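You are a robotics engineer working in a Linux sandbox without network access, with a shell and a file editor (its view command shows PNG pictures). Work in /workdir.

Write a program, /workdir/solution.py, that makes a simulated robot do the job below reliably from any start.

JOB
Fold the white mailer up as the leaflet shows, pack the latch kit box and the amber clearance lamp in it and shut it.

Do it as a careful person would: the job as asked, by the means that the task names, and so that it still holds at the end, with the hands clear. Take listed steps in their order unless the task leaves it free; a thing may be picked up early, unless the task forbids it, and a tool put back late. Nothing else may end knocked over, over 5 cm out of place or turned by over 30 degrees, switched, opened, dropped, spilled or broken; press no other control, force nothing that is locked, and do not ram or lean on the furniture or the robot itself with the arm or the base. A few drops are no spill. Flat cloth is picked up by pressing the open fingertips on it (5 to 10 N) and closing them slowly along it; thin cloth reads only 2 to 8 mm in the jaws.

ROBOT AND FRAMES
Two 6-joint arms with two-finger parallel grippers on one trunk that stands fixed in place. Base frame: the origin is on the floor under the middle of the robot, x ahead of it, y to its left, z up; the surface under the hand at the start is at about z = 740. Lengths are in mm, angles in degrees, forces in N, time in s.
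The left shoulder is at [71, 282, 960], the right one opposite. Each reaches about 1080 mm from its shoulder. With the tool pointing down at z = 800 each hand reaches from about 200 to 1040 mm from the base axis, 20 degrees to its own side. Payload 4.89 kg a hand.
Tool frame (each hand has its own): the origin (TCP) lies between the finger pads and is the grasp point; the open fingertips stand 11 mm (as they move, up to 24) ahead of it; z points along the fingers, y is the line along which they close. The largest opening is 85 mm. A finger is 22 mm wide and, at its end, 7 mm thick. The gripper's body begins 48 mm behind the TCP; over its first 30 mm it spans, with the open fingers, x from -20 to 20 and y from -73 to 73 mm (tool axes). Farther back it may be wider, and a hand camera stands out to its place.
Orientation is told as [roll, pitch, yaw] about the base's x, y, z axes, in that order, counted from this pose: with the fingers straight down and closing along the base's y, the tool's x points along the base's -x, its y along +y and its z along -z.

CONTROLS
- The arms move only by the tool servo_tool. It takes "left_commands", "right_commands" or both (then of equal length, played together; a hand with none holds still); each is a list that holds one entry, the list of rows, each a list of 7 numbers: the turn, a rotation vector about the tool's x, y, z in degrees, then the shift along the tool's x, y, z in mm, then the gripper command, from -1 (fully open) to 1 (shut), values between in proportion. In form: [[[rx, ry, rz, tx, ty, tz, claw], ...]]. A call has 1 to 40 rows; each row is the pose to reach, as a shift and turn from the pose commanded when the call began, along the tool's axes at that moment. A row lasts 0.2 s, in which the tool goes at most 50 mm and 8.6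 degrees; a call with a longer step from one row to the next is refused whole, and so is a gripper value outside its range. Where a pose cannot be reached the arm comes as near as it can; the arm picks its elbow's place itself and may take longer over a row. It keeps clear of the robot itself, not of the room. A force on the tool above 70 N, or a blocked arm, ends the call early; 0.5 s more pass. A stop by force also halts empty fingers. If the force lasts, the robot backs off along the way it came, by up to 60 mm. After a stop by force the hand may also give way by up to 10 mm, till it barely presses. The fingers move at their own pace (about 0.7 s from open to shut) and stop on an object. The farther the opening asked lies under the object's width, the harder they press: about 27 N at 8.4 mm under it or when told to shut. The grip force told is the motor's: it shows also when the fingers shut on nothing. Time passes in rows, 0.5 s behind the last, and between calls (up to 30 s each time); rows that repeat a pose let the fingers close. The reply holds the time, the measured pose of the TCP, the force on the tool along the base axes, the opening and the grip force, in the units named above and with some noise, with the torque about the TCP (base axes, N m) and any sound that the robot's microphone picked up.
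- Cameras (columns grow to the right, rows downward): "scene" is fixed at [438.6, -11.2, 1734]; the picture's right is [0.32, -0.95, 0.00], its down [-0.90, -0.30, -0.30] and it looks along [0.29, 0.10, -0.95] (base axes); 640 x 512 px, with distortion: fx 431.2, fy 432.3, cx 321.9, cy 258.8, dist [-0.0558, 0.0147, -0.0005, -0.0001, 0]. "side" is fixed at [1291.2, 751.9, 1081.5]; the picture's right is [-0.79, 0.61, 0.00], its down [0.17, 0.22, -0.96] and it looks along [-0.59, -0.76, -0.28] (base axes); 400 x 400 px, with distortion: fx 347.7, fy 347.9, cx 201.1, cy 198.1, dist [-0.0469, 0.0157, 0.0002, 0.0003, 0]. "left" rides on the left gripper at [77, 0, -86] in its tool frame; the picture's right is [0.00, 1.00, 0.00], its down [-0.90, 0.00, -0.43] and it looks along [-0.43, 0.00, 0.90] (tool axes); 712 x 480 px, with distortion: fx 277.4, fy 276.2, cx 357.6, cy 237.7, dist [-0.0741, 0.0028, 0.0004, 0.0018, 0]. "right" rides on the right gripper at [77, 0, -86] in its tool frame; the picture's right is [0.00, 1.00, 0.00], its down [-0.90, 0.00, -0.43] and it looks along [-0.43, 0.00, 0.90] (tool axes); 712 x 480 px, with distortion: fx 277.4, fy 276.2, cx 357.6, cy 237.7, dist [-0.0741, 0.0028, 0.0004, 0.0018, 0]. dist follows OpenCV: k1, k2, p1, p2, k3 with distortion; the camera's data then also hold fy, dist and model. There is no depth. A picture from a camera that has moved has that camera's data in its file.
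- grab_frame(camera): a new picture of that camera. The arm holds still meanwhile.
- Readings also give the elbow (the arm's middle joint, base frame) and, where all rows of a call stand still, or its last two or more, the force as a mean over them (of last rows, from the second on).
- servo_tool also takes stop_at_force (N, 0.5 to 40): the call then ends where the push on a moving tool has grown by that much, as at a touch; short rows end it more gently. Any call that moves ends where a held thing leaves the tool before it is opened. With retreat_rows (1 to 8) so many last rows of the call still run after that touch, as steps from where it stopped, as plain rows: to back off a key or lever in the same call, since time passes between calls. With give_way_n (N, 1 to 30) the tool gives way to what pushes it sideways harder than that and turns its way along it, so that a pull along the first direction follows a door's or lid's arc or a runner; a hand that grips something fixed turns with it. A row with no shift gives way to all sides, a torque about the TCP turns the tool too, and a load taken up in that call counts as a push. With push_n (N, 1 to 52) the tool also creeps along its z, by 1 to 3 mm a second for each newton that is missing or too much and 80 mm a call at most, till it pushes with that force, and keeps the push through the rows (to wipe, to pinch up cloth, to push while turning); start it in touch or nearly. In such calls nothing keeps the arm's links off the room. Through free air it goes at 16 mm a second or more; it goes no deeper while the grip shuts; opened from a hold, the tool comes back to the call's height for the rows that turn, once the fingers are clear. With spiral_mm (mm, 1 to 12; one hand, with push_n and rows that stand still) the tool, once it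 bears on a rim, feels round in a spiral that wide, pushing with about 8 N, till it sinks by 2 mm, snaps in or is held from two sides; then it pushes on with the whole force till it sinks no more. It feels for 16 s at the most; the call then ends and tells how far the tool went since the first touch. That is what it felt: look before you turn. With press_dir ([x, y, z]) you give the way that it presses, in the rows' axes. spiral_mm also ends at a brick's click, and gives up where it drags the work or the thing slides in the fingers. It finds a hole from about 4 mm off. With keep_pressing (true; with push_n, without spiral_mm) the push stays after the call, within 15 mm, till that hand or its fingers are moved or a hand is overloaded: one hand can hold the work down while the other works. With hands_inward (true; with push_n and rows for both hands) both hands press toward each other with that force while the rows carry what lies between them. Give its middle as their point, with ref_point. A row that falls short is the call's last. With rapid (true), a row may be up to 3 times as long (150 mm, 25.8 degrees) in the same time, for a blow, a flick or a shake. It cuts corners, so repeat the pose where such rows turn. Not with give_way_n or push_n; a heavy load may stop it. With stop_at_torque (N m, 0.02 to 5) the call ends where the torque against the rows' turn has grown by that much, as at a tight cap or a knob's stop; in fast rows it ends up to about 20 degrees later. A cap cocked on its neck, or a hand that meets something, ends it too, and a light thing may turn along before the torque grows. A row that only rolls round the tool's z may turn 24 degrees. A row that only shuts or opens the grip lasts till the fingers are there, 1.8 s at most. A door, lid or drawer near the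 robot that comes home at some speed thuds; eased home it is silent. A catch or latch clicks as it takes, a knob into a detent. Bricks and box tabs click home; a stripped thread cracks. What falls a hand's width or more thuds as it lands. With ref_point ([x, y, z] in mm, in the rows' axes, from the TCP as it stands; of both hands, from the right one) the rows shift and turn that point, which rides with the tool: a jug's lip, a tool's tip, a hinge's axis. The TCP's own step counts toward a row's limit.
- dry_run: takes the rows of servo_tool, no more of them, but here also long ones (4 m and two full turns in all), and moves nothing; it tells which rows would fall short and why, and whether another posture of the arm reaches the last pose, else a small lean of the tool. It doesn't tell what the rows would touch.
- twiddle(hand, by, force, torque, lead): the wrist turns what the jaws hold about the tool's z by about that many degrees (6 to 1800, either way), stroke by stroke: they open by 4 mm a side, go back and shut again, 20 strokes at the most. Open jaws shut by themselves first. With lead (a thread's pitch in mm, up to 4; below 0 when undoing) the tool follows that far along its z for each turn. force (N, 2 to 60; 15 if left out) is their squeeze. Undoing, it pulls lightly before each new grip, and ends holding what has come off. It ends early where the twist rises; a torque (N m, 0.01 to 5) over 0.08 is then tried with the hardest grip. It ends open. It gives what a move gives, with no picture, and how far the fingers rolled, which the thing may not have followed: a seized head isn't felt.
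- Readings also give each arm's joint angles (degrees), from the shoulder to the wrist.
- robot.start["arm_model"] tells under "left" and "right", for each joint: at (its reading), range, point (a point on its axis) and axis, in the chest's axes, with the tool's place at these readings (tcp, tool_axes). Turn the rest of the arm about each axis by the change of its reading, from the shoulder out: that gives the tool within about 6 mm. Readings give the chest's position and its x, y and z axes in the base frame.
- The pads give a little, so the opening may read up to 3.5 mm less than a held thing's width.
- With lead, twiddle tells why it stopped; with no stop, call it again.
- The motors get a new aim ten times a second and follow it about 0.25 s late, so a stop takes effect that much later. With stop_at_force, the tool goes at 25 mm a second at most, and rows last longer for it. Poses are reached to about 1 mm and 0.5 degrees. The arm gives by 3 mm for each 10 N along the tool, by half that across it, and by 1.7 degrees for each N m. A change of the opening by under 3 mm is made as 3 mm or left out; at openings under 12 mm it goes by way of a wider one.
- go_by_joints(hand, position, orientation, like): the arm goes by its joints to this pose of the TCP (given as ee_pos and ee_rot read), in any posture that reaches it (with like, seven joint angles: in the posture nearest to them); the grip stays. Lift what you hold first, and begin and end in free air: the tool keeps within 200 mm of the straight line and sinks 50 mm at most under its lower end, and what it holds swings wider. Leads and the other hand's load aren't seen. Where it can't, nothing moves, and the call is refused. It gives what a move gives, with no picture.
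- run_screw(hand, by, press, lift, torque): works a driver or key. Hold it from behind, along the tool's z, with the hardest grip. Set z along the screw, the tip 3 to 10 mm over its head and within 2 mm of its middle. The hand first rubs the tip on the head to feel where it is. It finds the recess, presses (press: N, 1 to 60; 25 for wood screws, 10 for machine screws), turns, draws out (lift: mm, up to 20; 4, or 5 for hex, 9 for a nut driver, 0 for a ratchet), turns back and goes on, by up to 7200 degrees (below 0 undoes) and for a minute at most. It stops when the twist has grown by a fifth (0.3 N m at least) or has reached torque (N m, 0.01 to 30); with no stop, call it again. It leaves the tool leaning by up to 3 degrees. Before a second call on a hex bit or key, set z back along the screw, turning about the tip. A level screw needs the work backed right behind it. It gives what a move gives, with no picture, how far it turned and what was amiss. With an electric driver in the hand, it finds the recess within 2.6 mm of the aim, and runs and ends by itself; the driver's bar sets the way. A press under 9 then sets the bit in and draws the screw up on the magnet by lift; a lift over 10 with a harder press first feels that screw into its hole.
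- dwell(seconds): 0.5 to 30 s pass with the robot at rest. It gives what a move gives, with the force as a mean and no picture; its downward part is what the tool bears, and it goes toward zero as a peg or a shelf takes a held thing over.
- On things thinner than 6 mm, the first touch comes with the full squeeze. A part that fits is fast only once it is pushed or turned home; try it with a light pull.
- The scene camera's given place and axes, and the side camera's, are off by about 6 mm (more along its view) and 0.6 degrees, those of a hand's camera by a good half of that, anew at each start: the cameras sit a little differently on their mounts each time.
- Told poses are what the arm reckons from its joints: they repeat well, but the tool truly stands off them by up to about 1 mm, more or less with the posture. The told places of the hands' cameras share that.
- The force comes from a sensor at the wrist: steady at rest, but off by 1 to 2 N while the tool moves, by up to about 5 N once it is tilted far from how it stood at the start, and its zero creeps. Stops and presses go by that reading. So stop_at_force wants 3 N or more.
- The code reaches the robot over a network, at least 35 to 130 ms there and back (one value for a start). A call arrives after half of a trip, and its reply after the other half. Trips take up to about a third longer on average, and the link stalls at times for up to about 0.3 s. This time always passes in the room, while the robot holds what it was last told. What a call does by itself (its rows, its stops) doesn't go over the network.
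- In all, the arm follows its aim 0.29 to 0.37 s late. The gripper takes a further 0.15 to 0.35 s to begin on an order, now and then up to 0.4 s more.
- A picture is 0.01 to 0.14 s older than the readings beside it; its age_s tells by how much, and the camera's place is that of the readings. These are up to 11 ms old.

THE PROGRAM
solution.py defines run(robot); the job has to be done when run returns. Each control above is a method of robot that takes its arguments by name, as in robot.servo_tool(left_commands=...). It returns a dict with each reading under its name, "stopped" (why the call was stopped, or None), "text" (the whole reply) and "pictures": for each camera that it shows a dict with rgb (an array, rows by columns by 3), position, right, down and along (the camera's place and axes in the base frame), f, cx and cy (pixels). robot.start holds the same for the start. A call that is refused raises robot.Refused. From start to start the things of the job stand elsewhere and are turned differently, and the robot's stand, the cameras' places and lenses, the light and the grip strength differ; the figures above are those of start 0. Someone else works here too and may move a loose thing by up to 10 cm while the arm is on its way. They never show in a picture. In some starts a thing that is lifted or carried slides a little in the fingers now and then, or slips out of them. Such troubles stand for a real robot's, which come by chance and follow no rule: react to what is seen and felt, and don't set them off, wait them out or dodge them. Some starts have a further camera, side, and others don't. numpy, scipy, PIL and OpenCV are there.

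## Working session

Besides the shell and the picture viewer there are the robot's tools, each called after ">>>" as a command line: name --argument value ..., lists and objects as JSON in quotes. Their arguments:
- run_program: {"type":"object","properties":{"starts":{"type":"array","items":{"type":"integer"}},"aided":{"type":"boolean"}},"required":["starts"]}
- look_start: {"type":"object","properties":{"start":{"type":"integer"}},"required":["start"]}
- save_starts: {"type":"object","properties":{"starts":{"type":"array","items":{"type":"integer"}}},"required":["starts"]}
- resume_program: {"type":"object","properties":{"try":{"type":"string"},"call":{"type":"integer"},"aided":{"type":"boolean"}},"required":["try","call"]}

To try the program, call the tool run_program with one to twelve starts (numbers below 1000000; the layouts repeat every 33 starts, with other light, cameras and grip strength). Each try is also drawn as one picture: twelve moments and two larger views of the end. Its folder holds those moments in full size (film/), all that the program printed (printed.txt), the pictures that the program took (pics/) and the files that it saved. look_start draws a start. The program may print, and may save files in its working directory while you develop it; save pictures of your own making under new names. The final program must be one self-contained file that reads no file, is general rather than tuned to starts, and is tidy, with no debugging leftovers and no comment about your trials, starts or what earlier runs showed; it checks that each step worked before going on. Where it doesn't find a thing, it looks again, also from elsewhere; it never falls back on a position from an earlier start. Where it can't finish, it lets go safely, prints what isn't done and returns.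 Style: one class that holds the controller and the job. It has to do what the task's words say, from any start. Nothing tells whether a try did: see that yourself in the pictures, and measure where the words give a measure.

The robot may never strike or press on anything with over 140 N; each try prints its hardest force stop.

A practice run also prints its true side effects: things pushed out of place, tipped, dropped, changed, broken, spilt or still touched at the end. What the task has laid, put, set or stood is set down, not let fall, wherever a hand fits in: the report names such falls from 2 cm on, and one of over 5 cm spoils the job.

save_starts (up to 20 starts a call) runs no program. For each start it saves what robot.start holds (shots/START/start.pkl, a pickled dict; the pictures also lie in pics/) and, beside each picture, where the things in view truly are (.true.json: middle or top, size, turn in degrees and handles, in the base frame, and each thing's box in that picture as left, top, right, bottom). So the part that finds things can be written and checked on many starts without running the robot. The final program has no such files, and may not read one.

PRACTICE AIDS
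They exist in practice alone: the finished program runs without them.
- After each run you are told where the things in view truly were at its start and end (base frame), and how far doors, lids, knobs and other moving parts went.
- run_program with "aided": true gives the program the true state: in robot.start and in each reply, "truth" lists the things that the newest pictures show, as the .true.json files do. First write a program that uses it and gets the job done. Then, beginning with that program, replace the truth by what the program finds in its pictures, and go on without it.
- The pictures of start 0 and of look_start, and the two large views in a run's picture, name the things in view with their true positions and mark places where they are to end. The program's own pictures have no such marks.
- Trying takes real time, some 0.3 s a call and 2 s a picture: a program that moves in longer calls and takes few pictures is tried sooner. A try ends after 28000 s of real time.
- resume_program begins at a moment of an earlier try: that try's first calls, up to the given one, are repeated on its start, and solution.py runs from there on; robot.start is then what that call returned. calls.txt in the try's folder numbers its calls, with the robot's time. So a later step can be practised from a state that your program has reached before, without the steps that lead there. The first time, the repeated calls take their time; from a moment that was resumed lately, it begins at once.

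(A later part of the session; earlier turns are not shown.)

```bash
cd /workdir && sed -n 1,420p main.py
```

```text
"""Folds the white mailer up, packs the latch kit box and the amber clearance lamp in it and shuts it.

Places are given in the mailer's frame: the origin is on the bench under the middle of its floor, x runs to its right,
y towards its lid, z up. A pose is (middle of the fingertips, tool axes, opening). Poses are written for the right
hand (side 1) and mirrored for the left (side -1). Folded card springs back, so every crease is overbent and held.
"""
import re

import cv2
import numpy as np
from scipy.spatial.transform import Rotation

X, Y, Z = np.eye(3)
HAND = {-1: 'left', 1: 'right'}
END = {-1: 'front', 1: 'back'}
HALF_CARD = 1.4
PAD = np.array([(x, y, z) for x in (-11, 11) for y, z in ((-6.5, 0), (6.5, 0), (-12.5, -6.5), (12.5, -6.5))])

# Each thing: the side that takes it, its width, the x at which it is set down in the mailer and at which it ends,
# where it rises on its way in, where it may wait on the bench, and its colours from above and from below.
KIT, LAMP = 'latch kit box', 'amber clearance lamp'
THINGS = {KIT: dict(side=-1, width=48, slot=-18, berth=-42, gate=(-225, -20), aside=(-290, 130),
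                    colours=('blue', 'blue')),
          LAMP: dict(side=1, width=36, slot=24, berth=24, gate=(130, -150), aside=(170, -205),
                     colours=('amber', 'grey'))}
# The part of a thing that has this colour: its length and width, and the heights between which it lies.
PARTS = {'blue': ((85, 48), (0, 18)), 'amber': ((82, 29), (8, 17)), 'grey': ((89, 36), (9, 17))}


def vec(*parts):
    return np.array(parts, float)


def unit(v):
    return v / np.linalg.norm(v, axis=-1, keepdims=True)


def sin(degrees):
    return np.sin(np.radians(degrees))


def cos(degrees):
    return np.cos(np.radians(degrees))


def rot(axis, degrees):
    return Rotation.from_rotvec(axis * degrees, degrees=True).as_matrix()


def span(first, last, step):
    return np.linspace(first, last, int(np.ceil(abs(last - first) / step)) + 1)


def lean(tilt, heading=0.):
    """The direction `tilt` off upright, towards `heading` (0 right, 90 back)."""
    return vec(sin(tilt) * cos(heading), sin(tilt) * sin(heading), cos(tilt))


def aim(wrist, camera):
    """Tool axes with the wrist lying towards `wrist` and the hand's camera towards `camera`."""
    z = -unit(wrist)
    x = unit(camera - z * (camera @ z))
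    return np.column_stack([x, np.cross(z, x), z])


def tilted(tilt):
    """Tool axes for work on the right wall: leaning outward by `tilt`, and a little away from the lid."""
    return rot(X, 5) @ aim(lean(tilt), -Y)


def mirror(side, tip=None, axes=None, gap=None):
    """A pose of the right hand, carried over to the given side; what is left out stays as it is."""
    flip = np.diag([side, 1., 1.])
    return None if tip is None else flip @ tip, None if axes is None else flip @ axes @ np.diag([1., side, 1.]), gap


def ahead(gap):
    """How far the fingertips stand ahead of the TCP at this opening."""
    return np.sqrt(57.5 ** 2 - (gap / 2 - 5.5) ** 2) - 33.2


def sag(axes, gap=0.):
    """How far the lowest corner of the pads lies under the middle of the fingertips."""
    return -np.min((PAD + np.sign(PAD) * (0, gap / 2, 0)) @ axes[2])


def hinged(pivot, out, angle, radius):
    """The point at `radius` on a panel that lay flat towards `out` and is raised by `angle`, and its outer normal."""
    return pivot + radius * (cos(angle) * out + sin(angle) * Z), sin(angle) * out - cos(angle) * Z


def against(point, normal, axes):
    """The pose in which the shut fingers touch the face of a panel whose middle plane holds `point`."""
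    return point + normal * (HALF_CARD + np.max(-PAD @ axes.T @ normal)), axes


def draw_panels():
    """The blank's panels, parents first: parent, a point of the crease, the crease's axis, outline."""
    def whole(half):
        return half + [(-x, y) for x, y in half[::-1]]

    def tall(half):
        return half + [(x, -y) for x, y in half[::-1]]

    panels = {
        'floor': (None, 0 * X, X, whole([(93.4, -54), (93.4, 54)])),
        'front wall': ('floor', -54 * Y, -X,
                       whole([(4, -107.8), (8, -110.7), (10.5, -117.5), (90, -117.5), (90, -54)])),
        'back wall': ('floor', 54 * Y, X, whole([(90, 54), (90, 117)])),
        'lid': ('back wall', 117 * Y, X, whole([(82, 117), (82, 221.5)])),
        'tuck flap': ('lid', 221.5 * Y, X, whole([(78, 221.5), (78, 258), (75, 269), (67, 277), (56, 280)]))}
    ear = [(90, 58), (140.5, 58), (140.7, 100), (116.5, 113.5), (90, 115.6)]
    for side, hand in HAND.items():
        for name, parent, outline in (
                ('front ear', 'front wall', [(x, -y) for x, y in ear]),
                ('back ear', 'back wall', ear),
                ('outer wall', 'floor', tall([(93.4, 56), (156.3, 56)])),
                ('wall top', f'{hand} outer wall', tall([(156.3, 52), (163.2, 52)])),
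                ('inner wall', f'{hand} wall top',
                 tall([(163.2, 52), (225, 48.5), (225, 39), (227.9, 39), (227.9, 18), (225, 18)])),
                ('wing', 'lid', [(82, 119.5), (100, 124.5), (117.3, 138), (137, 164.3), (137, 197), (82, 216.5)])):
            panels[f'{hand} {name}'] = parent, side * outline[0][0] * X, -side * Y, [(side * x, y) for x, y in outline]
    return panels


PANELS = draw_panels()
NAMES = list(PANELS)
SIDE_FLAPS = [name for name in PANELS if name.endswith('inner wall')]
LOCKED = {'outer wall': 89.6, 'wall top': 92.7, 'inner wall': 86.7, 'front ear': 89.5, 'back ear': 89.5}
FOOT = vec(93.4, -20, HALF_CARD)
READY = vec(190, -60, 150), aim(lean(15), -Y), 0.
PEEK = vec(190, 0, 180), aim(lean(45), Z), 0.
ALOFT = vec(200, 40, 190), aim(lean(60), Z), 0.
UPRIGHT = tilted(0)
PACKING = aim(lean(20, -90), -Y)

# In the base frame: the bench's middle, and where the hands are out of the scene camera's way or overlook the bench.
BENCH = vec(770, 100, 0)
CLEAR = {-1: vec(450, 480, 1000), 1: vec(400, -380, 1000)}
LOOKOUTS = {-1: vec(800, 400, 1040), 1: vec(540, -170, 1040)}

# Ways to keep the mailer still: the spot that is pressed, tool axes, opening, force, its slant, and the way in.
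HOLDS = {'back wall': (vec(40, 88, 2.8), aim(lean(35), Z), 0, 25, 0, vec(0, 0, 60)),
         'floor': (vec(45, -16, 2.8), aim(lean(45), Z), 0, 35, 0, vec(0, -30, 45)),
         'side flap': (vec(185, 0, 2.8), aim(lean(28), Z), 66, 30, 0, vec(0, -25, 45)),
         'astride': (vec(90, -18, 2.8), UPRIGHT, 70, 30, 0, vec(0, 0, 90)),
         'inside': (vec(15, -16, 2.8), UPRIGHT, 0, 30, 0, vec(0, 0, 100)),
         'ridge': (vec(97, -14, 61), aim(lean(25), X), 50, 25, 13, vec(30, -10, 35))}


class MailerJob:
    def __init__(self, robot):
        self.robot, self.last = robot, robot.start
        self.origin, self.yaw = vec(700, 0, 740), -90.
        self.wanted = {side: self.measured(side) for side in HAND}
        self.sent = dict(self.wanted)
        self.gap = {side: min(85., self.opening(side)) for side in HAND}
        self.folds = dict.fromkeys(PANELS, 0.)
        self.locked = set()
        self.mounts = {camera: np.zeros(6) for camera in ('left', 'right', 'scene')}
        self.holding = self.carrying = self.goal = None
        self.calibrated = self.troubled = False
        self.fetched, self.overturned = set(), set()
        self.clicks = self.failures = 0
        self.chart_blank()

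    # ---------------------------------------------------------------- moving and feeling

    @property
    def axes(self):
        return rot(Z, self.yaw)

    def local(self, point):
        return (point - self.origin) @ self.axes

    def measured(self, side):
        """The TCP and the tool axes in the base frame."""
        turn = Rotation.from_euler('xyz', self.last[HAND[side] + '_ee_rot'], degrees=True).as_matrix()
        return vec(*self.last[HAND[side] + '_ee_pos']), turn @ np.diag([-1., 1., -1.])

    def opening(self, side):
        return self.last[HAND[side] + '_finger_gap']

    def force(self, side):
        return vec(*self.last[HAND[side] + '_force']) @ self.axes

    def pose(self, side, measured=False):
        tcp, axes = self.measured(side) if measured else self.wanted[side]
        return self.local(tcp + axes[:, 2] * ahead(self.gap[side])), self.axes.T @ axes, self.gap[side]

    def to_base(self, tip, axes, gap):
        axes = self.axes @ axes
        return self.origin + self.axes @ tip - axes[:, 2] * ahead(gap), axes, gap

    def row(self, side, tcp, axes, gap):
        start, start_axes = self.sent[side]
        turn = Rotation.from_matrix(start_axes.T @ axes).as_rotvec(degrees=True)
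        return [*turn.tolist(), *((tcp - start) @ start_axes).tolist(), float(np.clip(1 - gap / 42.5, -1, 1))]

    def divide(self, paths, step):
        """Cuts equally long lists of poses, one for each side, into rows that the arms can follow."""
        now = {side: self.pose(side) for side in paths}
        rows = []
        for targets in zip(*paths.values()):
            legs, count = {}, 1
            for side, target in zip(paths, targets):
                old = now[side]
                new = now[side] = [a if b is None else b for a, b in zip(old, (*target, None, None))]
                swing = Rotation.from_matrix(old[1].T @ new[1]).as_rotvec(degrees=True)
                way, angle = np.linalg.norm(new[0] - old[0]), np.linalg.norm(swing)
                count = max(count, way / step, (way + angle / 2) / 42, angle / 7)
                legs[side] = old, new[0] - old[0], swing, new[2] - old[2]
            count = int(np.ceil(count - 1e-6))
            rows += [{side: self.to_base(tip + k * shift, axes @ rot(swing, k), gap + k * change)
                      for side, ((tip, axes, gap), shift, swing, change) in legs.items()}
                     for k in np.arange(1, count + 1) / count]
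        return rows

    def play(self, paths, step=40., hold=0, **options):
        """Runs the hands through their poses. A stop takes the push off an idle hand, which is then put on again."""
        rows = self.divide(paths, step)
        rows += rows[-1:] * hold
        while rows:
            idle = {side: (*self.wanted[side], self.gap[side]) for side in HAND
                    if self.wanted[side] is not self.sent[side]}
            part = [{**idle, **row} for row in rows[:40]]
            self.last = self.robot.servo_tool(**options, **{
                HAND[side] + '_commands': [[self.row(side, *row[side]) for row in part]] for side in part[0]})
            self.clicks += len(re.findall('click', ' '.join(re.findall('heard:.*', self.last['text']))))
            stop = self.last['stopped']
            self._reply()
            if not stop:
                for side, (tcp, axes, self.gap[side]) in part[-1].items():
                    self.wanted[side] = self.sent[side] = tcp, axes
                short = [side for side in HAND if f'{HAND[side]} hand out of reach' in self.last['text']]
                for side in short:
                    self.wanted[side] = self.sent[side] = self.measured(side)
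                if short:
                    raise RuntimeError('a pose is out of reach')
                rows = rows[40:]
                continue
            self.sent = {side: self.measured(side) for side in HAND}
            number = re.search(r'row (\d+)', stop)
            part = part[:int(number[1])] if number else part
            for side in paths:
                self.wanted[side], self.gap[side] = self.sent[side], part[-1][side][2]
            if 'as was asked' in stop:
                return
            if self.carrying or 'left the tool' not in stop:
                raise RuntimeError(stop)
            off = [sum(np.linalg.norm(row[side][0] - self.sent[side][0])
                       + 200 * np.linalg.norm(row[side][1] - self.sent[side][1]) for side in paths) for row in part]
            nearest = len(off) - 1 - int(np.argmin(off[::-1]))
            rows = rows[nearest:nearest + 1] * 3 + rows[nearest + 1:]

    def move(self, side, *poses, **options):
        self.play({side: poses}, **options)

    def work(self, side, *poses, **options):
        """Like move, for poses that are written for the right hand."""
        self.move(side, *[mirror(side, *pose) for pose in poses], **options)

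    def both(self, *poses, **options):
        self.play({side: [mirror(side, *pose) for pose in poses] for side in HAND}, **options)

    def shift(self, side, by, **options):
        self.move(side, (self.pose(side)[0] + by,), **options)

    def grip(self, side, gap):
        self.move(side, (None, None, gap), hold=4)

    def feel_to(self, side, tip, newtons=8., slack=4.):
        """Goes slowly to `tip` and stops at a touch, which may come at most `slack` early."""
        self.move(side, (tip,), step=5, stop_at_force=newtons)
        if np.linalg.norm(self.pose(side)[0] - tip) > slack:
            raise RuntimeError(f'something is in the way of the {HAND[side]} hand')

    def press(self, side, newtons, way=-Z, first=3., feel=2., limit=18.):
        """Leans on what lies just ahead with about this force, and tells whether the force was reached."""
        self.shift(side, 0 * way, hold=2)
        zero, push, depth, gone = self.force(side), 0., first, 0.
        while push < 0.85 * newtons and gone < limit:
            self.shift(side, way * depth, step=1.5, hold=2)
            push, gone = (zero - self.force(side)) @ way, gone + depth
            depth = feel if push < 3 else np.clip((newtons - push) / 4.5, 0.7, 5.)
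        return push > 0.7 * newtons

    def reaches(self, side, *poses):
        reply = self.robot.dry_run(**{HAND[side] + '_commands': [[self.row(side, *self.to_base(*p)) for p in poses]]})
        return 'fall short' not in reply['text']

    def withdraw(self, side, *way):
        """Takes a hand along `way` and back to its waiting pose, from where its camera sees the mailer."""
        self.work(side, *way, READY[:1], READY, hold=2)
        self.wanted[side] = self.sent[side] = self.measured(side)

    def stand(self, spots):
        self.play({side: [(self.local(spot), aim(Z, -X @ self.axes), 0)] for side, spot in spots.items()}, hold=2)

    def hold(self, side, how):
        """Has one hand keep the mailer still and the other wait, and finds the mailer again."""
        if self.holding == (side, how):
            return
        self.release()
        spot, axes, gap, newtons, slant, way_in = HOLDS[how]
        tip = spot + Z * sag(axes, gap)
        self.work(side, (None, axes, gap), (tip + way_in,), hold=2)
        self.locate()
        self.work(side, (tip + way_in,), (tip + Z * min(way_in[2], 30),))
        self.holding = side, how
        self.work(side, (tip + Z,), step=8)
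        if not self.press(side, newtons, -lean(side * slant)):
            raise RuntimeError(f'the {HAND[side]} hand finds nothing to hold down')
        self._log('held')
        self.locate()

    def release(self):
        if self.holding:
            (side, _), self.holding = self.holding, None
            x, y, z = self.pose(side)[0]
            self.withdraw(side, (vec(x * side, y, max(z + 30, 95)),))

    def put_back(self):
        """Sets what is still between the fingers down on the bench beside the mailer."""
        thing = self.carrying
        if thing:
            side, gate = THINGS[thing]['side'], THINGS[thing]['gate']
            x, y, z = self.pose(side)[0]
            if self.opening(side) > self.gap[side] + 5:
                if z > 40 or max(abs(x), abs(y)) < 60:
                    self.move(side, (vec(x, y, max(z, 95)),), (vec(*gate, 95),), (vec(*gate, 40),), step=20)
                self.set_down(thing, self.pose(side)[0] * (1, 1, 0) + 7 * Z, 22)

    def back_off(self, side):
        """Lets go and takes a hand up and away from the mailer, wherever it is."""
        self.carrying = None
        tip, axes, _ = self.pose(side)
        if tip[2] < 240:
            self.grip(side, min(85, self.opening(side) + 12))
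            back = tip - 40 * axes[:, 2]
            x, y, z = back if self.reaches(side, (back, axes, self.gap[side])) else tip
            out = side * max(side * x, 200) if any(self.folds.values()) else x
            high = max(z, 110)
            self.move(side, (vec(x, y, z),), (vec(x, y, high),), (vec(out, y, high),), (vec(out, y, 250),))

    def restore(self):
        """Finds the mailer anew. If it has left its place, it is slid back as long as its side flaps lie flat."""
        self.survey()
        way, turn = self.displacement()
        if (np.linalg.norm(way) > 30 or abs(turn) > 8) and not any(self.folds[name] for name in SIDE_FLAPS):
            self.slide()
        self.both(READY)

    def leave(self):
        """Leaves the work safely: the working hand first, then the one that holds the mailer."""
        first = -self.holding[0] if self.holding else 1
        self.holding = None
        for step in ((self.put_back,), (self.back_off, first), (self.back_off, -first), (self.stand, CLEAR)):
            self.safely(*step)

    # ---------------------------------------------------------------- seeing

    def chart_blank(self):
        """Draws the flat blank's map of panel numbers, and sets points along the outlines of the panels."""
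        self.chart = np.full((1000, 1000), -1., 'f4')
        marks = []
        for number, (*_, outline) in enumerate(PANELS.values()):
            corners = vec(*outline)
            cv2.fillPoly(self.chart, [np.int32(corners * 2 + (500, 300))], number)
            sense = np.sign(cv2.contourArea(corners.astype('f4'), True))
            for a, b in zip(corners, np.roll(corners, -1, 0)):
                length, (dx, dy) = np.linalg.norm(b - a), unit(b - a) * sense
                for k in span(0, 1, 4 / length)[1:-1]:
                    marks.append((number, *(a + k * (b - a)), 0, dy, -dx, 0))
        marks = vec(*marks)
        self.mark_panel, self.mark_at, self.mark_out = marks[:, 0].astype(int), marks[:, 1:4], marks[:, 4:]
        self.mark_cut = self.panel_at(self.mark_at + 1.2 * self.mark_out) < 0
        self.swings = np.eye(len(PANELS), dtype=bool)
        for number, (parent, *_) in enumerate(PANELS.values()):
            if parent:
                self.swings[number] |= self.swings[NAMES.index(parent)]

    def panel_at(self, flat):
        column, row = np.clip(flat[:, :2] * 2 + (500, 300), 0, 999).astype(int).T
        return self.chart[row, column]

    @staticmethod
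    def fold_up(folds):
        """Each panel's turn and shift, from the flat blank to the mailer with these crease angles."""
        placed = {None: (np.eye(3), HALF_CARD * Z)}
        for name, (parent, pivot, axis, _) in PANELS.items():
            (turn, shift), own = placed[parent], rot(axis, folds[name])
            placed[name] = turn @ own, shift + turn @ (pivot - own @ pivot)
        return [np.array(part) for part in zip(*[placed[name] for name in PANELS])]

    def look(self, camera):
        """A new picture with maps of how white each pixel is against the brown bench, how bright, and of colours."""
        view = dict(self.robot.grab_frame(camera=camera)['pictures'][camera], camera=camera)
        red, _, blue = cv2.split(cv2.GaussianBlur(view['rgb'].astype('f4'), (0, 0), 0.7) + 1)
        tint, lit = blue / red, red > 0.5 * np.percentile(red, 80)
        neutral = np.percentile(tint[lit], 92)
        bench = lit & (tint < 0.8 * neutral) & (tint > 0.45 * neutral)
        brown, level = (np.median(part[bench]) if bench.any() else 1. for part in (tint, red))
        view.update({'white': (blue - brown * red) / level, 'bright': red / level, 'tint': tint / brown,
                     'blue': np.float32((tint > 2.4 * brown) & (blue > 0.25 * level)
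                                        | (tint > 1.75 * brown) & (blue > 0.6 * level)),
                     'amber': np.float32((tint < 0.55 * brown) & (red > 0.5 * level)
                                         | (red - blue > 1.55 * (1 - brown) * level) & (tint < brown)),
                     'grey': np.float32((tint > 1.2 * brown) & (tint < 1.9 * brown) & (red < 0.7 * level))})
        return view

    def eye(self, view):
        """The camera's place and its axes (as rows) in the mailer's frame, with its mount's error taken out."""
        mount = self.mounts[view['camera']]
        axes = vec(view['right'], view['down'], view['along'])
        return self.local(view['position'] + mount[:3] @ axes), rot(mount[3:], -1) @ axes @ self.axes

    def read(self, view, points, *maps):
        """The maps' values where these points show; not a number outside the picture."""
        eye, axes = self.eye(view)
```

```bash
cd /workdir && sed -n 420,860p main.py
```

```text
        eye, axes = self.eye(view)
        x, y, depth = np.moveaxis((points - eye) @ axes.T, -1, 0)
        depth = np.maximum(depth, 1.)
        x, y = x / depth, y / depth
        (k1, k2, p1, p2, k3), r2 = view.get('dist', [0] * 5), x * x + y * y
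        radial = 1 + r2 * (k1 + r2 * (k2 + r2 * k3))
        u = view['cx'] + view['f'] * (x * radial + 2 * p1 * x * y + p2 * (r2 + 2 * x * x))
        v = view['cy'] + view.get('fy', view['f']) * (y * radial + 2 * p2 * x * y + p1 * (r2 + 2 * y * y))
        u, v = (np.where(r2 < 3, part, -9).astype('f4') for part in (u, v))
        return [cv2.remap(view[name], u, v, cv2.INTER_LINEAR, borderValue=np.nan) for name in maps]

    def first_hit(self, eye, points, turns, shifts):
        """The panel that the ray from the eye through each point meets first, or -1."""
        nearest, which = np.full(len(points), np.inf), np.full(len(points), -1)
        for number, (turn, shift) in enumerate(zip(turns, shifts)):
            start, rays = (eye - shift) @ turn, (points - eye) @ turn
            reach = (np.sign(start[2]) * HALF_CARD - start[2]) / (rays[:, 2] + 1e-9)
            hit = (self.panel_at(start + reach[:, None] * rays) == number) & (reach > 0) & (reach < nearest)
            nearest[hit], which[hit] = reach[hit], number
        return which

    def match(self, view, folds, reach, chosen=slice(None)):
        """Seeks the white faces' rims where they should show: against the bench, or along a cut edge of the card.

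        Gives for each point with a rim within `reach`: its panel, place, direction across the rim, millimetres per
        pixel and the rim's offset. Then, at how many points bench shows instead of card, and card instead of bench.
        """
        eye, axes = self.eye(view)
        turns, shifts = self.fold_up(folds)
        panel, cut = self.mark_panel[chosen], self.mark_cut[chosen]
        points = np.einsum('nij,nj->ni', turns[panel], self.mark_at[chosen]) + shifts[panel]
        out = np.einsum('nij,nj->ni', turns[panel], self.mark_out[chosen])
        face = turns[panel][:, :, 2]
        face = face * np.sign(np.sum(face * (eye - points), 1))[:, None]
        points = points + HALF_CARD * face
        across = unit(np.cross(points - eye, np.cross(face, out)) + 1e-9)
        across *= np.sign(np.sum(across * out, 1))[:, None]
        depth = np.maximum((points - eye) @ axes[2], 1.)
        pixel = depth ** 1.5 / np.linalg.norm(points - eye, axis=1) ** 0.5 / view['f']
        inner, outer, beyond = (self.first_hit(eye, points + across * way[:, None], turns, shifts)
                                for way in (-2.5 * pixel, 2.5 * pixel, 2.5 * pixel + 2.5))
        cut_shows = cut & (-2 * HALF_CARD * np.sum(face * across, 1) > 2 * pixel)
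        free = (outer < 0) & (beyond < 0)
        shows = (inner == panel) & (depth > 40) & (free | cut_shows)
        panel, points, across, pixel, free = (part[shows] for part in (panel, points, across, pixel, free))
        if not len(panel):
            return (panel, points, across, pixel, pixel), 0, 0
        ways = pixel[:, None] * np.arange(-25, 26)
        white, bright = self.read(view, points[:, None] + across[:, None] * ways[..., None], 'white', 'bright')
        inside, outside = (white[:, :-4] + white[:, 1:-3]) / 2, (white[:, 3:-1] + white[:, 4:]) / 2
        before, drop, after = ((inside - outside)[:, k:k + 45] for k in range(3))
        rim = (drop >= before) & (drop > after) & (inside[:, 1:-1] > 0.1) & (bright[:, 5:-1] > 0.3)
        rim &= drop > np.where(free, 0.4, 0.2)[:, None] * inside[:, 1:-1]
        ways = ways[:, 3:-3] + pixel[:, None] * (after - before) / np.maximum(4 * drop - 2 * (before + after), 1e-6)
        ways = np.where(rim & (np.abs(ways) < np.maximum(reach, 1.2 * pixel)[:, None]), ways, np.inf)
        offset = ways[np.arange(len(ways)), np.abs(ways).argmin(1)]
        bare = (np.abs(white[:, 19:23]) < 0.05).all(1) & (bright[:, 21] > 0.5)
        covered = free & (white[:, 23:31] > 0.15).all(1)
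        found = np.isfinite(offset)
        return [part[found] for part in (panel, points, across, pixel, offset)], (bare & ~found).sum(), covered.sum()

    def fit(self, views, reaches=(10, 6, 3, 2, 2), without=None, calibrate=False, within=1.):
        """Fits the mailer's place and loose creases, and on request the cameras' mounts, to the pictures.

        What swings with the crease `without` is left out. If the mailer does not sit well, or its place is not
        sure to `within` millimetres, nothing is changed.
        """
        before = self.origin, self.yaw, self.folds, self.mounts
        bent = self.swings @ [angle != 0 for angle in self.folds.values()]
        loose = bent & [name not in self.locked for name in NAMES]
        chosen = ~self.swings[self.mark_panel, NAMES.index(without)] if without else slice(None)
        mounts = np.repeat((3.5, 0.4, 3.5, 0.4, 8, 0.7), 3) * (1 if calibrate else 1e-4)
        spread = np.r_[30, 30, 10, np.where(loose, 3., 0.3)[1:], mounts]
        total = np.zeros(len(spread))
        for reach in reaches:
            normal, pull, hits, misses = np.diag(spread ** -2), -total / spread ** 2, 0, 0
            for view in views:
                (panel, points, across, pixel, offset), bare, _ = self.match(view, self.folds, reach, chosen)
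                hits, misses = hits + len(panel), misses + bare
                slopes = self.slopes(view, panel, points, across)
                weight = 0.3 / (0.5 + (0.5 * pixel) ** 2) / (1 + (offset / np.maximum(reach / 3, pixel / 2)) ** 2)
                normal += slopes.T @ (slopes * weight[:, None])
                pull += slopes.T @ (offset * weight)
            change = np.linalg.solve(normal, pull)
            total += change
            self.origin, self.yaw = self.origin + self.axes[:, :2] @ change[:2], self.yaw + change[2]
            self.folds = {name: self.folds[name] + more for name, more in zip(NAMES, np.r_[0, change[3:]])}
            self.mounts = {camera: self.mounts[camera] + more
                           for camera, more in zip(self.mounts, change[-18:].reshape(3, 6) * calibrate)}
        doubt = np.sqrt(np.diag(np.linalg.inv(normal))[:3])
        self.folds = {name: (self.folds if free else before[2])[name] for name, free in zip(NAMES, loose)}
        self._fitted(self.folds, hits, misses, doubt, total)
        if hits > 40 and misses < 0.25 * hits and (doubt < within * vec(1, 1, 0.6)).all():
            return True
        self.origin, self.yaw, self.folds, self.mounts = before
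        return False

    def slopes(self, view, panel, points, across):
        """How far rim points move across their rim with the mailer's place, each crease and each camera's mount."""
        (eye, axes), (turns, shifts) = self.eye(view), self.fold_up(self.folds)
        columns = [across[:, :2], np.radians(np.cross(points, across)[:, 2])]
        for number, (_, pivot, axis, _) in list(enumerate(PANELS.values()))[1:]:
            moment = np.cross(points - turns[number] @ pivot - shifts[number], across) @ turns[number] @ axis
            columns.append(np.radians(moment) * self.swings[panel, number])
        mount = -np.c_[across @ axes.T, np.radians(np.cross(points - eye, across) @ axes.T)]
        return np.column_stack(columns + [mount * (camera == view['camera']) for camera in self.mounts])

    def bench_plane(self, centre, half, cell, height=0.):
        """A square of points at one height, as rows along y and columns along x."""
        x, y = np.meshgrid(*[np.arange(-half, half + 1, cell) + middle for middle in centre[:2]])
        return np.dstack([x, y, np.full_like(x, height)])

    def search(self, view, cell=4.):
        """Looks for the mailer's outline all over the bench in front of the robot."""
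        plane = self.bench_plane(self.local(BENCH), 600, cell)
        white, bright = self.read(view, plane, 'white', 'bright')
        signs = np.float32(white > 0.12) - np.float32((np.abs(white) < 0.06) & (bright > 0.4))
        eye, (turns, shifts) = self.eye(view)[0], self.fold_up(self.folds)
        corners = [np.c_[outline, np.zeros(len(outline))] @ turn.T + shift
                   for (*_, outline), turn, shift in zip(PANELS.values(), turns, shifts)]
        best = -np.inf,
        for yaw in np.arange(-180, 180, 3.):
            shadow = np.zeros((161, 161), 'f4')
            for points in corners:
                points = eye + (points @ rot(Z, yaw).T - eye) * eye[2] / (eye[2] - points[:, 2:])
                cv2.fillPoly(shadow, [np.int32(np.round(points[:, :2] / cell + 80))], 1)
            ring = cv2.dilate(shadow, np.ones((9, 9))) - shadow
            scores = cv2.matchTemplate(signs, shadow / shadow.sum() - ring / ring.sum(), cv2.TM_CCORR)
            _, score, _, (column, row) = cv2.minMaxLoc(scores)
            if score > best[0]:
                best = score, yaw, plane[row + 80, column + 80]
        self._note('search', best)
        if best[0] > 1:
            self.origin, self.yaw = self.origin + self.axes @ best[2], self.yaw + best[1]
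        return best[0] > 1

    def survey(self):
        """Finds the mailer anew, wherever it is: from above with the arms out of the way, else from close by."""
        for spots, camera in ((CLEAR, 'scene'), (CLEAR, 'scene'), (LOOKOUTS, 'left'), (LOOKOUTS, 'right')):
            self.stand(spots)
            view = self.look(camera)
            if self.search(view):
                self.fit([view])
                return view
        raise RuntimeError('the mailer is not to be seen')

    def locate(self, without=None):
        """Brings the mailer's place up to date, and gives the pictures that were used."""
        views = [self.look(camera) for camera in self.mounts]
        if self.fit(views, without=without) or self.fit(views, (20, 14, 10, 6, 3, 2), without):
            return views
        raise RuntimeError('the mailer is not where it was')

    def check(self, name, expected, least, most, otherwise=()):
        """Tells whether the pictures show a crease at rest between these angles; in doubt it looks from elsewhere.

        `otherwise` holds the angles that other creases take if this one falls short.
        """
        self.folds[name] = expected
        views, angles = self.locate(name), span(0, most, 2.5)
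        shapes = [{**self.folds, **dict(otherwise if angle < least else ()), name: angle} for angle in angles]
        for side in (*[side for side in HAND if not self.holding or side != self.holding[0]], None):
            scores = [sum(len(rims[0]) - (bare + covered) / 2
                          for rims, bare, covered in (self.match(view, shape, 2.) for view in views))
                      for shape in shapes]
            scores = np.convolve(np.pad(scores, 1, 'edge'), (0.25, 0.5, 0.25), 'valid')
            lead = scores[angles >= least].max() - scores[angles < least].max()
            self._scanned(name, angles, scores, lead)
            if lead > 5 or not side:
                break
            self.work(side, PEEK, hold=3)
            views.append(self.look(HAND[side]))
            self.withdraw(side)
        self.folds = shapes[scores.argmax()]
        self.fit(views)
        return lead > 0

    def colour(self, thing):
        return THINGS[thing]['colours'][thing in self.overturned]

    def spot(self, view, thing, centre, half, cell, bottom=0.):
        """The middle and the long direction of a thing whose underside is at `bottom`, or None.

        Its coloured part is an upright prism, so its footprint is what shows in colour at both of its heights,
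        once print and glints are bridged. A thing on the bench has bench round it.
        """
        def square(size):
            return np.ones((2 * int(size / 2 / cell) + 1,) * 2)

        true_size, heights = PARTS[self.colour(thing)]
        planes = [self.bench_plane(centre, half, cell, bottom + height) for height in heights]
        masks = [np.uint8(self.read(view, plane, self.colour(thing))[0] > 0.5) for plane in planes]
        ring = vec(*[(62 * cos(angle), 62 * sin(angle), 0) for angle in range(0, 360, 10)])
        for glint in (6, 32, 56):
            mask = np.minimum(*[cv2.morphologyEx(mask, cv2.MORPH_CLOSE, square(glint)) for mask in masks])
            best = 13 + 4 * cell, None
            for contour in cv2.findContours(cv2.morphologyEx(mask, cv2.MORPH_OPEN, square(6)),
                                            cv2.RETR_EXTERNAL, cv2.CHAIN_APPROX_SIMPLE)[0]:
                middle, size, angle = cv2.minAreaRect(contour)
                middle, angle = vec(*(planes[0][0, 0, :2] + vec(*middle) * cell), 0), angle + 90 * (size[1] > size[0])
                misfit = np.abs((np.sort(size)[::-1] + 1) * cell - true_size).sum()
                self._note('blob', thing, (np.sort(size)[::-1] + 1) * cell) if misfit < 40 else 0
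                if misfit < best[0] and cv2.contourArea(contour) > 0.6 * np.prod(size):
                    if bottom or np.mean(np.abs(self.read(view, middle + ring[None], 'tint')[0] - 1) < 0.25) > 0.35:
                        best = misfit, (middle, vec(cos(angle), sin(angle), 0))
            if best[1]:
                return best[1]

    def slippage(self, view, thing, tip):
        """How far a thing that is held for packing has moved, by the lower edge of its near end, which cannot glare."""
        (length, _), (lower, _) = PARTS[self.colour(thing)]
        strip = self.bench_plane(tip, 70, 1., tip[2] - 3.5 + lower)[:71, 62:79]
        overhang = 70 - np.argmax((self.read(view, strip, self.colour(thing))[0] > 0.5).mean(1) > 0.5)
        self._note('overhang', overhang)
        return overhang - length / 2

    def find(self, thing):
        """Looks for a thing on the bench: as the arms stand, then with them out of the way, then from close by.

        One that has slipped from the fingers and is nowhere to be seen is sought the other way up next time.
        """
        for spots in (None, CLEAR, LOOKOUTS):
            if spots:
                self.stand(spots)
            sightings = (self.spot(self.look(camera), thing, self.local(BENCH), 560, 2.)
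                         for camera in ('scene', 'left', 'right'))
            seen = next(filter(None, sightings), None)
            if spots is LOOKOUTS:
                self.stand(CLEAR)
            if seen:
                return seen
        self.overturned ^= {thing} & self.fetched
        raise RuntimeError(f'the {thing} is not to be seen')

    # ---------------------------------------------------------------- laying the blank ready

    def align(self, views, within):
        """Finds out how the cameras sit on their mounts, from a survey of the flat blank and close views of it."""
        self.mounts = {camera: np.zeros(6) for camera in self.mounts}
        self.search(views[1])
        return self.fit(views, (34, 24, 16, 10, 6, 3, 2, 2), calibrate=True, within=within)

    def choose_place(self):
        """Picks a place for the folding: in good reach of both hands, with free bench all round."""
        overview = self.survey()
        self.stand(LOOKOUTS)
        if not self.align([overview, self.look('left'), self.look('right')], within=5.):
            self.survey()
        self.stand(CLEAR)
        view, cell, yaw = self.look('scene'), 4., -105.
        plane = self.bench_plane(self.local(BENCH), 680, cell)
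        tint, bright = self.read(view, plane, 'tint', 'bright')
        free = np.uint8((np.abs(tint - 1) < 0.2) & (bright > 0.4))
        loose = np.uint8(self.panel_at(plane.reshape(-1, 3)).reshape(free.shape) >= 0)
        for thing in THINGS:
            seen = self.spot(view, thing, self.local(BENCH), 560, 2.)
            loose |= np.linalg.norm(plane - seen[0], axis=2) < 50 if seen else False
        free = cv2.morphologyEx(free | cv2.dilate(loose, np.ones((7, 7))), cv2.MORPH_CLOSE, np.ones((5, 5)))
        room = cv2.distanceTransform(free, cv2.DIST_L2, 5) * cell
        needs = vec((-240, 0, 35), (-228, -50, 15), (-50, -145, 35), (-140, -100, 20), (240, 0, 60), (78, 275, 55),
                    (175, 190, 90), (*THINGS[LAMP]['aside'], 60))
        places = self.bench_plane(vec(640, 20), 80, 5., self.origin[2]).reshape(-1, 3)
        spots = self.local(places[:, None] + needs * (1, 1, 0) @ rot(Z, yaw).T)
        column, row = np.moveaxis(np.round((spots - plane[0, 0])[..., :2] / cell).astype(int), -1, 0)
        lack = np.maximum(needs[:, 2] - room[row, column], 0)
        cost = (lack ** 2).sum(1) + 0.03 * ((places[:, :2] - (650, 0)) ** 2).sum(1)
        self.goal = places[cost.argmin()], yaw
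        self._note('goal', self.goal, lack[cost.argmin()])
        return True

    def aside(self, thing):
        """Where a thing may wait beside the chosen place."""
        place, yaw = self.goal
        return self.local(place + rot(Z, yaw) @ vec(*THINGS[thing]['aside'], 0)) * (1, 1, 0)

    def clear_lamp(self):
        """Lays the lamp out of the way, pointing at the right arm."""
        place = self.aside(LAMP)
        self.pick(LAMP, self.find(LAMP))
        self.move(1, (place + self.pose(1)[0][2] * Z, self.pitched(self.home(1, place), 20)), step=25)
        self.set_down(LAMP, place + 7 * Z, 22)
        self.shift(1, 75 * Z, hold=2)
        seen = self.spot(self.look('right'), LAMP, place, 170, 1.) or self.find(LAMP)
        return np.linalg.norm(seen[0] - place) < 50

    def displacement(self):
        """The shift and the turn that would take the mailer to the chosen place."""
        place, yaw = self.goal
        return self.local(place) * (1, 1, 0), (yaw - self.yaw + 180) % 360 - 180

    def slide(self):
        """Slides the mailer to the chosen place under both hands' fingertips, which also feel the blank's height."""
        for passes in range(7):
            self.survey()
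            way, turn = self.displacement()
            self._note('drag', way, turn)
            if passes and np.linalg.norm(way) < 12 and abs(turn) < 3:
                return True
            turn, near, flat = np.clip(1.15 * turn, -55, 55), -X @ self.axes, not any(self.folds.values())
            right = rot(Z, -turn / 2) @ (-Y @ self.axes)
            axes = {side: aim(Z + 0.2 * side * right + 0.15 * near, near) for side in HAND}
            tips = {side: (40 * Y + 130 * side * right if flat else 180 * side * X) + Z * (HALF_CARD + sag(axes[side]))
                    for side in HAND}
            self.play({side: [(tips[side] + 110 * Z, axes[side], 0), (tips[side] + 25 * Z,)] for side in HAND})
            self.play({side: [(tips[side] + 5 * Z,)] for side in HAND}, step=8)
            if not all([self.press(side, 10) for side in HAND]):
                raise RuntimeError('the fingers do not reach the mailer')
            if flat:
                self.origin = self.origin + Z * np.mean([self.pose(side, True)[0][2] - tips[side][2] for side in HAND])
            self._log('pressed')
            tips = {side: self.pose(side)[0] for side in HAND}
            self.play({side: [(1.1 * way * k + rot(Z, turn * k ** 1.5) @ tips[side],) for k in span(0, 1, 0.04)]
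                       for side in HAND}, hold=2)
            self._log('dragged')
            self.play({side: [(self.pose(side)[0] + 100 * Z,)] for side in HAND})
        return False

    def calibrate(self):
        """Aligns the cameras finely, from the poses in which they will watch the folding."""
        views = [self.survey()]
        for pose in ((vec(130, 0, 220), aim(lean(25, 60), -Y), 85), (vec(125, 30, 140), aim(lean(8), X), 85), READY):
            self.both(pose, hold=3)
            views += [self.look(hand) for hand in HAND.values()]
        self.calibrated = self.align(views, within=1.)
        self.goal = self.origin, self.yaw
        return self.calibrated

    # ---------------------------------------------------------------- folding

    def break_crease(self, side, edge, out, radius, camera, arc, newtons):
        """Leans a fingertip on a panel's free edge and takes the edge up with it, round the crease, through `arc`.

        The fingertip comes along the bench, lest it ride up on the card, and leans harder after a failure.
        """
        rest, angle, newtons = max(arc[0], 0), arc[1], newtons + self.failures
        raised = radius * sin(rest)
        start = vec(*edge, 0) + out * (12 + min(raised, 6) - radius * (1 - cos(rest)))
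        self.move(side, (start + 60 * Z, aim(Z, camera), 0), (start + 25 * Z,))
        self.move(side, (start + max(2, raised - 14) * Z,), step=8, hold=2)
        zero, bench, sunk = self.force(side), 0., 0.
        if raised < 12:
            self.press(side, 3, first=2.5, feel=1.)
            bench, sunk = self.pose(side, True)[0][2], 1.8
            self.move(side, (start + Z * (bench - sunk),))
        if bench > 1.8 or not self.press(side, newtons, -out, first=5., feel=1.5, limit=22.):
            raise RuntimeError('the finger does not find the edge of the card')
        self._note('edge', self.pose(side, True)[0] @ out - 6.5 - vec(*edge, 0) @ out, bench, rest)
        self._log('pushed')
        self.shift(side, (sunk + 1.2) * Z - 0.5 * out, hold=2)
        self._log('edge')
        lack = np.clip(newtons - (self.force(side) - zero) @ out, 0, 6)
        pivot = self.pose(side)[0] - 1.5 * Z - out * lack / 3 - hinged(0, out, rest, radius)[0]
        angles = np.r_[np.degrees(vec(2, 4, 7) / radius), span(np.degrees(11 / radius), angle - rest, 400 / radius)]
        self.move(side, *[(hinged(pivot - 0.03 * a * out, out, rest + a, radius)[0],) for a in angles], hold=2)
        self._log('arc')

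    def overbend(self, side, path, back):
        """Pushes a panel along `path`, lets the crease set, and follows the panel back over the last `back` poses."""
        self.work(side, *path, hold=2)
        self._log('over', 1)
        self.last = self.robot.dwell(seconds=8)
        self.work(side, *path[:-back - 1:-1])

    @staticmethod
    def back_wall_pose(angle, inward=0.):
        """Behind the right wing, or `inward` on the way from there to the back wall, which is raised by `angle`."""
        radius = np.interp(inward, (0.4, 1), (np.interp(angle, (50, 110), (128, 108)), 48))
        pivot = vec(np.interp(inward, (0, 0.5), (108, 50)), 54, HALF_CARD)
        return against(*hinged(pivot, Y, angle, radius), aim(lean(np.interp(inward, (0, 0.6), (60, 10))), Z))

    def raise_back_wall(self):
        """Tips the floor up against the held back wall and lays it down again, so a finger fits under the lid."""
        rest = self.folds['back wall']
        if rest < 13:
            self.hold(1, 'back wall')
            self._now('back 1', 'base front back rfe lfe rout lout rtop ltop rin lin')
            self.break_crease(-1, (-35, -117.5), -Y, 171, -X, (rest, 56), 10)
            self.shift(-1, 0 * Z, hold=10)
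            self.move(-1, (self.pose(-1)[0] + vec(0, -25, -8),), (vec(-35, -105, 100),), (vec(-35, -135, 70),),
                      (vec(0, -130, 130),), (vec(0, -38, 75), aim(lean(48, -90), -X)))
            self.move(1, (self.pose(1)[0] + 20 * Z,), (vec(100, 88, 68),))
            self.move(-1, *[(vec(0, 57 - 101 * cos(a), 7.7 + 101 * sin(a)),) for a in span(30, 1, 5)])
            self.holding = -1, 'tipped floor'
            self.press(-1, 25)
            self.withdraw(1, (vec(175, 88, 110),))
            if not self.check('back wall', 20, 13, 60):
                return False
        else:
            self.hold(-1, 'floor')
        self._now('back 2', 'back lid rwing lwing rbe lbe flap')
        (x, y, _), axes = self.back_wall_pose(20)
        self.move(1, (vec(175, 100, 100), axes), (vec(175, y, 60),), (vec(175, y, 16),), (vec(x, y, 16),))
        path = [self.back_wall_pose(angle) for angle in span(20, 130, 6)]
        path += [self.back_wall_pose(130 + 8 * k, k) for k in span(0.1, 1, 0.1)]
        path += [self.back_wall_pose(angle, 1) for angle in span(142, 166, 4)]
        self.overbend(1, path, len(path) - 9)
        self.withdraw(1, (self.pose(1)[0] + 70 * X,))
        self.folds.update({'lid': -5, 'left back ear': -23, 'right back ear': -23})
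        return self.check('back wall', 88, 75, 100)

    def break_front_wall(self):
        self.hold(-1, 'floor')
        self._now('front 1', 'front')
        self.move(1, (vec(150, -130, 100), aim(Z, X)))
        self.break_crease(1, (-23, -117.5), -Y, 63, X, (self.folds['front wall'], 56), 12)
        tip = self.pose(1)[0] - 45 * Y
        self.withdraw(1, (tip,), (vec(100, tip[1], 110),))
        return self.check('front wall', 26, 19, 60)

    @staticmethod
    def front_wall_pose(angle):
        point, normal = hinged(vec(-50, -54, HALF_CARD), -Y, angle, np.interp(angle, (60, 125, 160), (46, 52, 44)))
        tip, axes = against(point, normal, aim(lean(np.interp(angle, (80, 137), (50, 10)), -90), X))
        return vec(*tip[:2], max(tip[2], 7.)), axes

    def raise_front_wall(self):
        self.hold(-1, 'side flap')
        self._now('front 2', 'front lfe rfe')
        path = [self.front_wall_pose(angle) for angle in span(15, 160, 8)]
        self.move(1, (vec(100, -145, 90), path[0][1]), (vec(-50, -145, 30),))
        self.move(1, (vec(-50, -140, 7),), step=10)
        self.overbend(1, path, 13)
        self.withdraw(1, (vec(-50, -110, 100),))
        self.folds.update({'left front ear': -18, 'right front ear': -18})
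        return self.check('front wall', 88, 75, 100)

    @staticmethod
    def ear_pose(end, angle):
        """Outside an ear of the upright front (-1) or back (1) wall. It is pushed low down, lest the wall give."""
        if end > 0:
            forward = np.interp(angle, (20, 45, 110), (-8, 0, 32))
            outward = np.interp(angle, (20, 60, 125), (50, 54, 20))
        else:
            forward, outward = np.interp(angle, (40, 90), (15, 7)), 18
        height, radius = np.interp(angle, (45, 90), (13, 26)), np.interp(angle, (45, 90), (41, 36))
        point = vec(90, 54 * end, height) + radius * (cos(angle) * X - sin(angle) * end * Y)
        return against(point, sin(angle) * X + cos(angle) * end * Y, rot(X, forward) @ aim(lean(outward), -Y))

    def fold_ear(self, side, end):
        self.hold(-side, 'side flap' if side > 0 else 'astride')
        self._now('ear', 'lr'[side > 0] + 'fb'[end > 0] + 'e')
```

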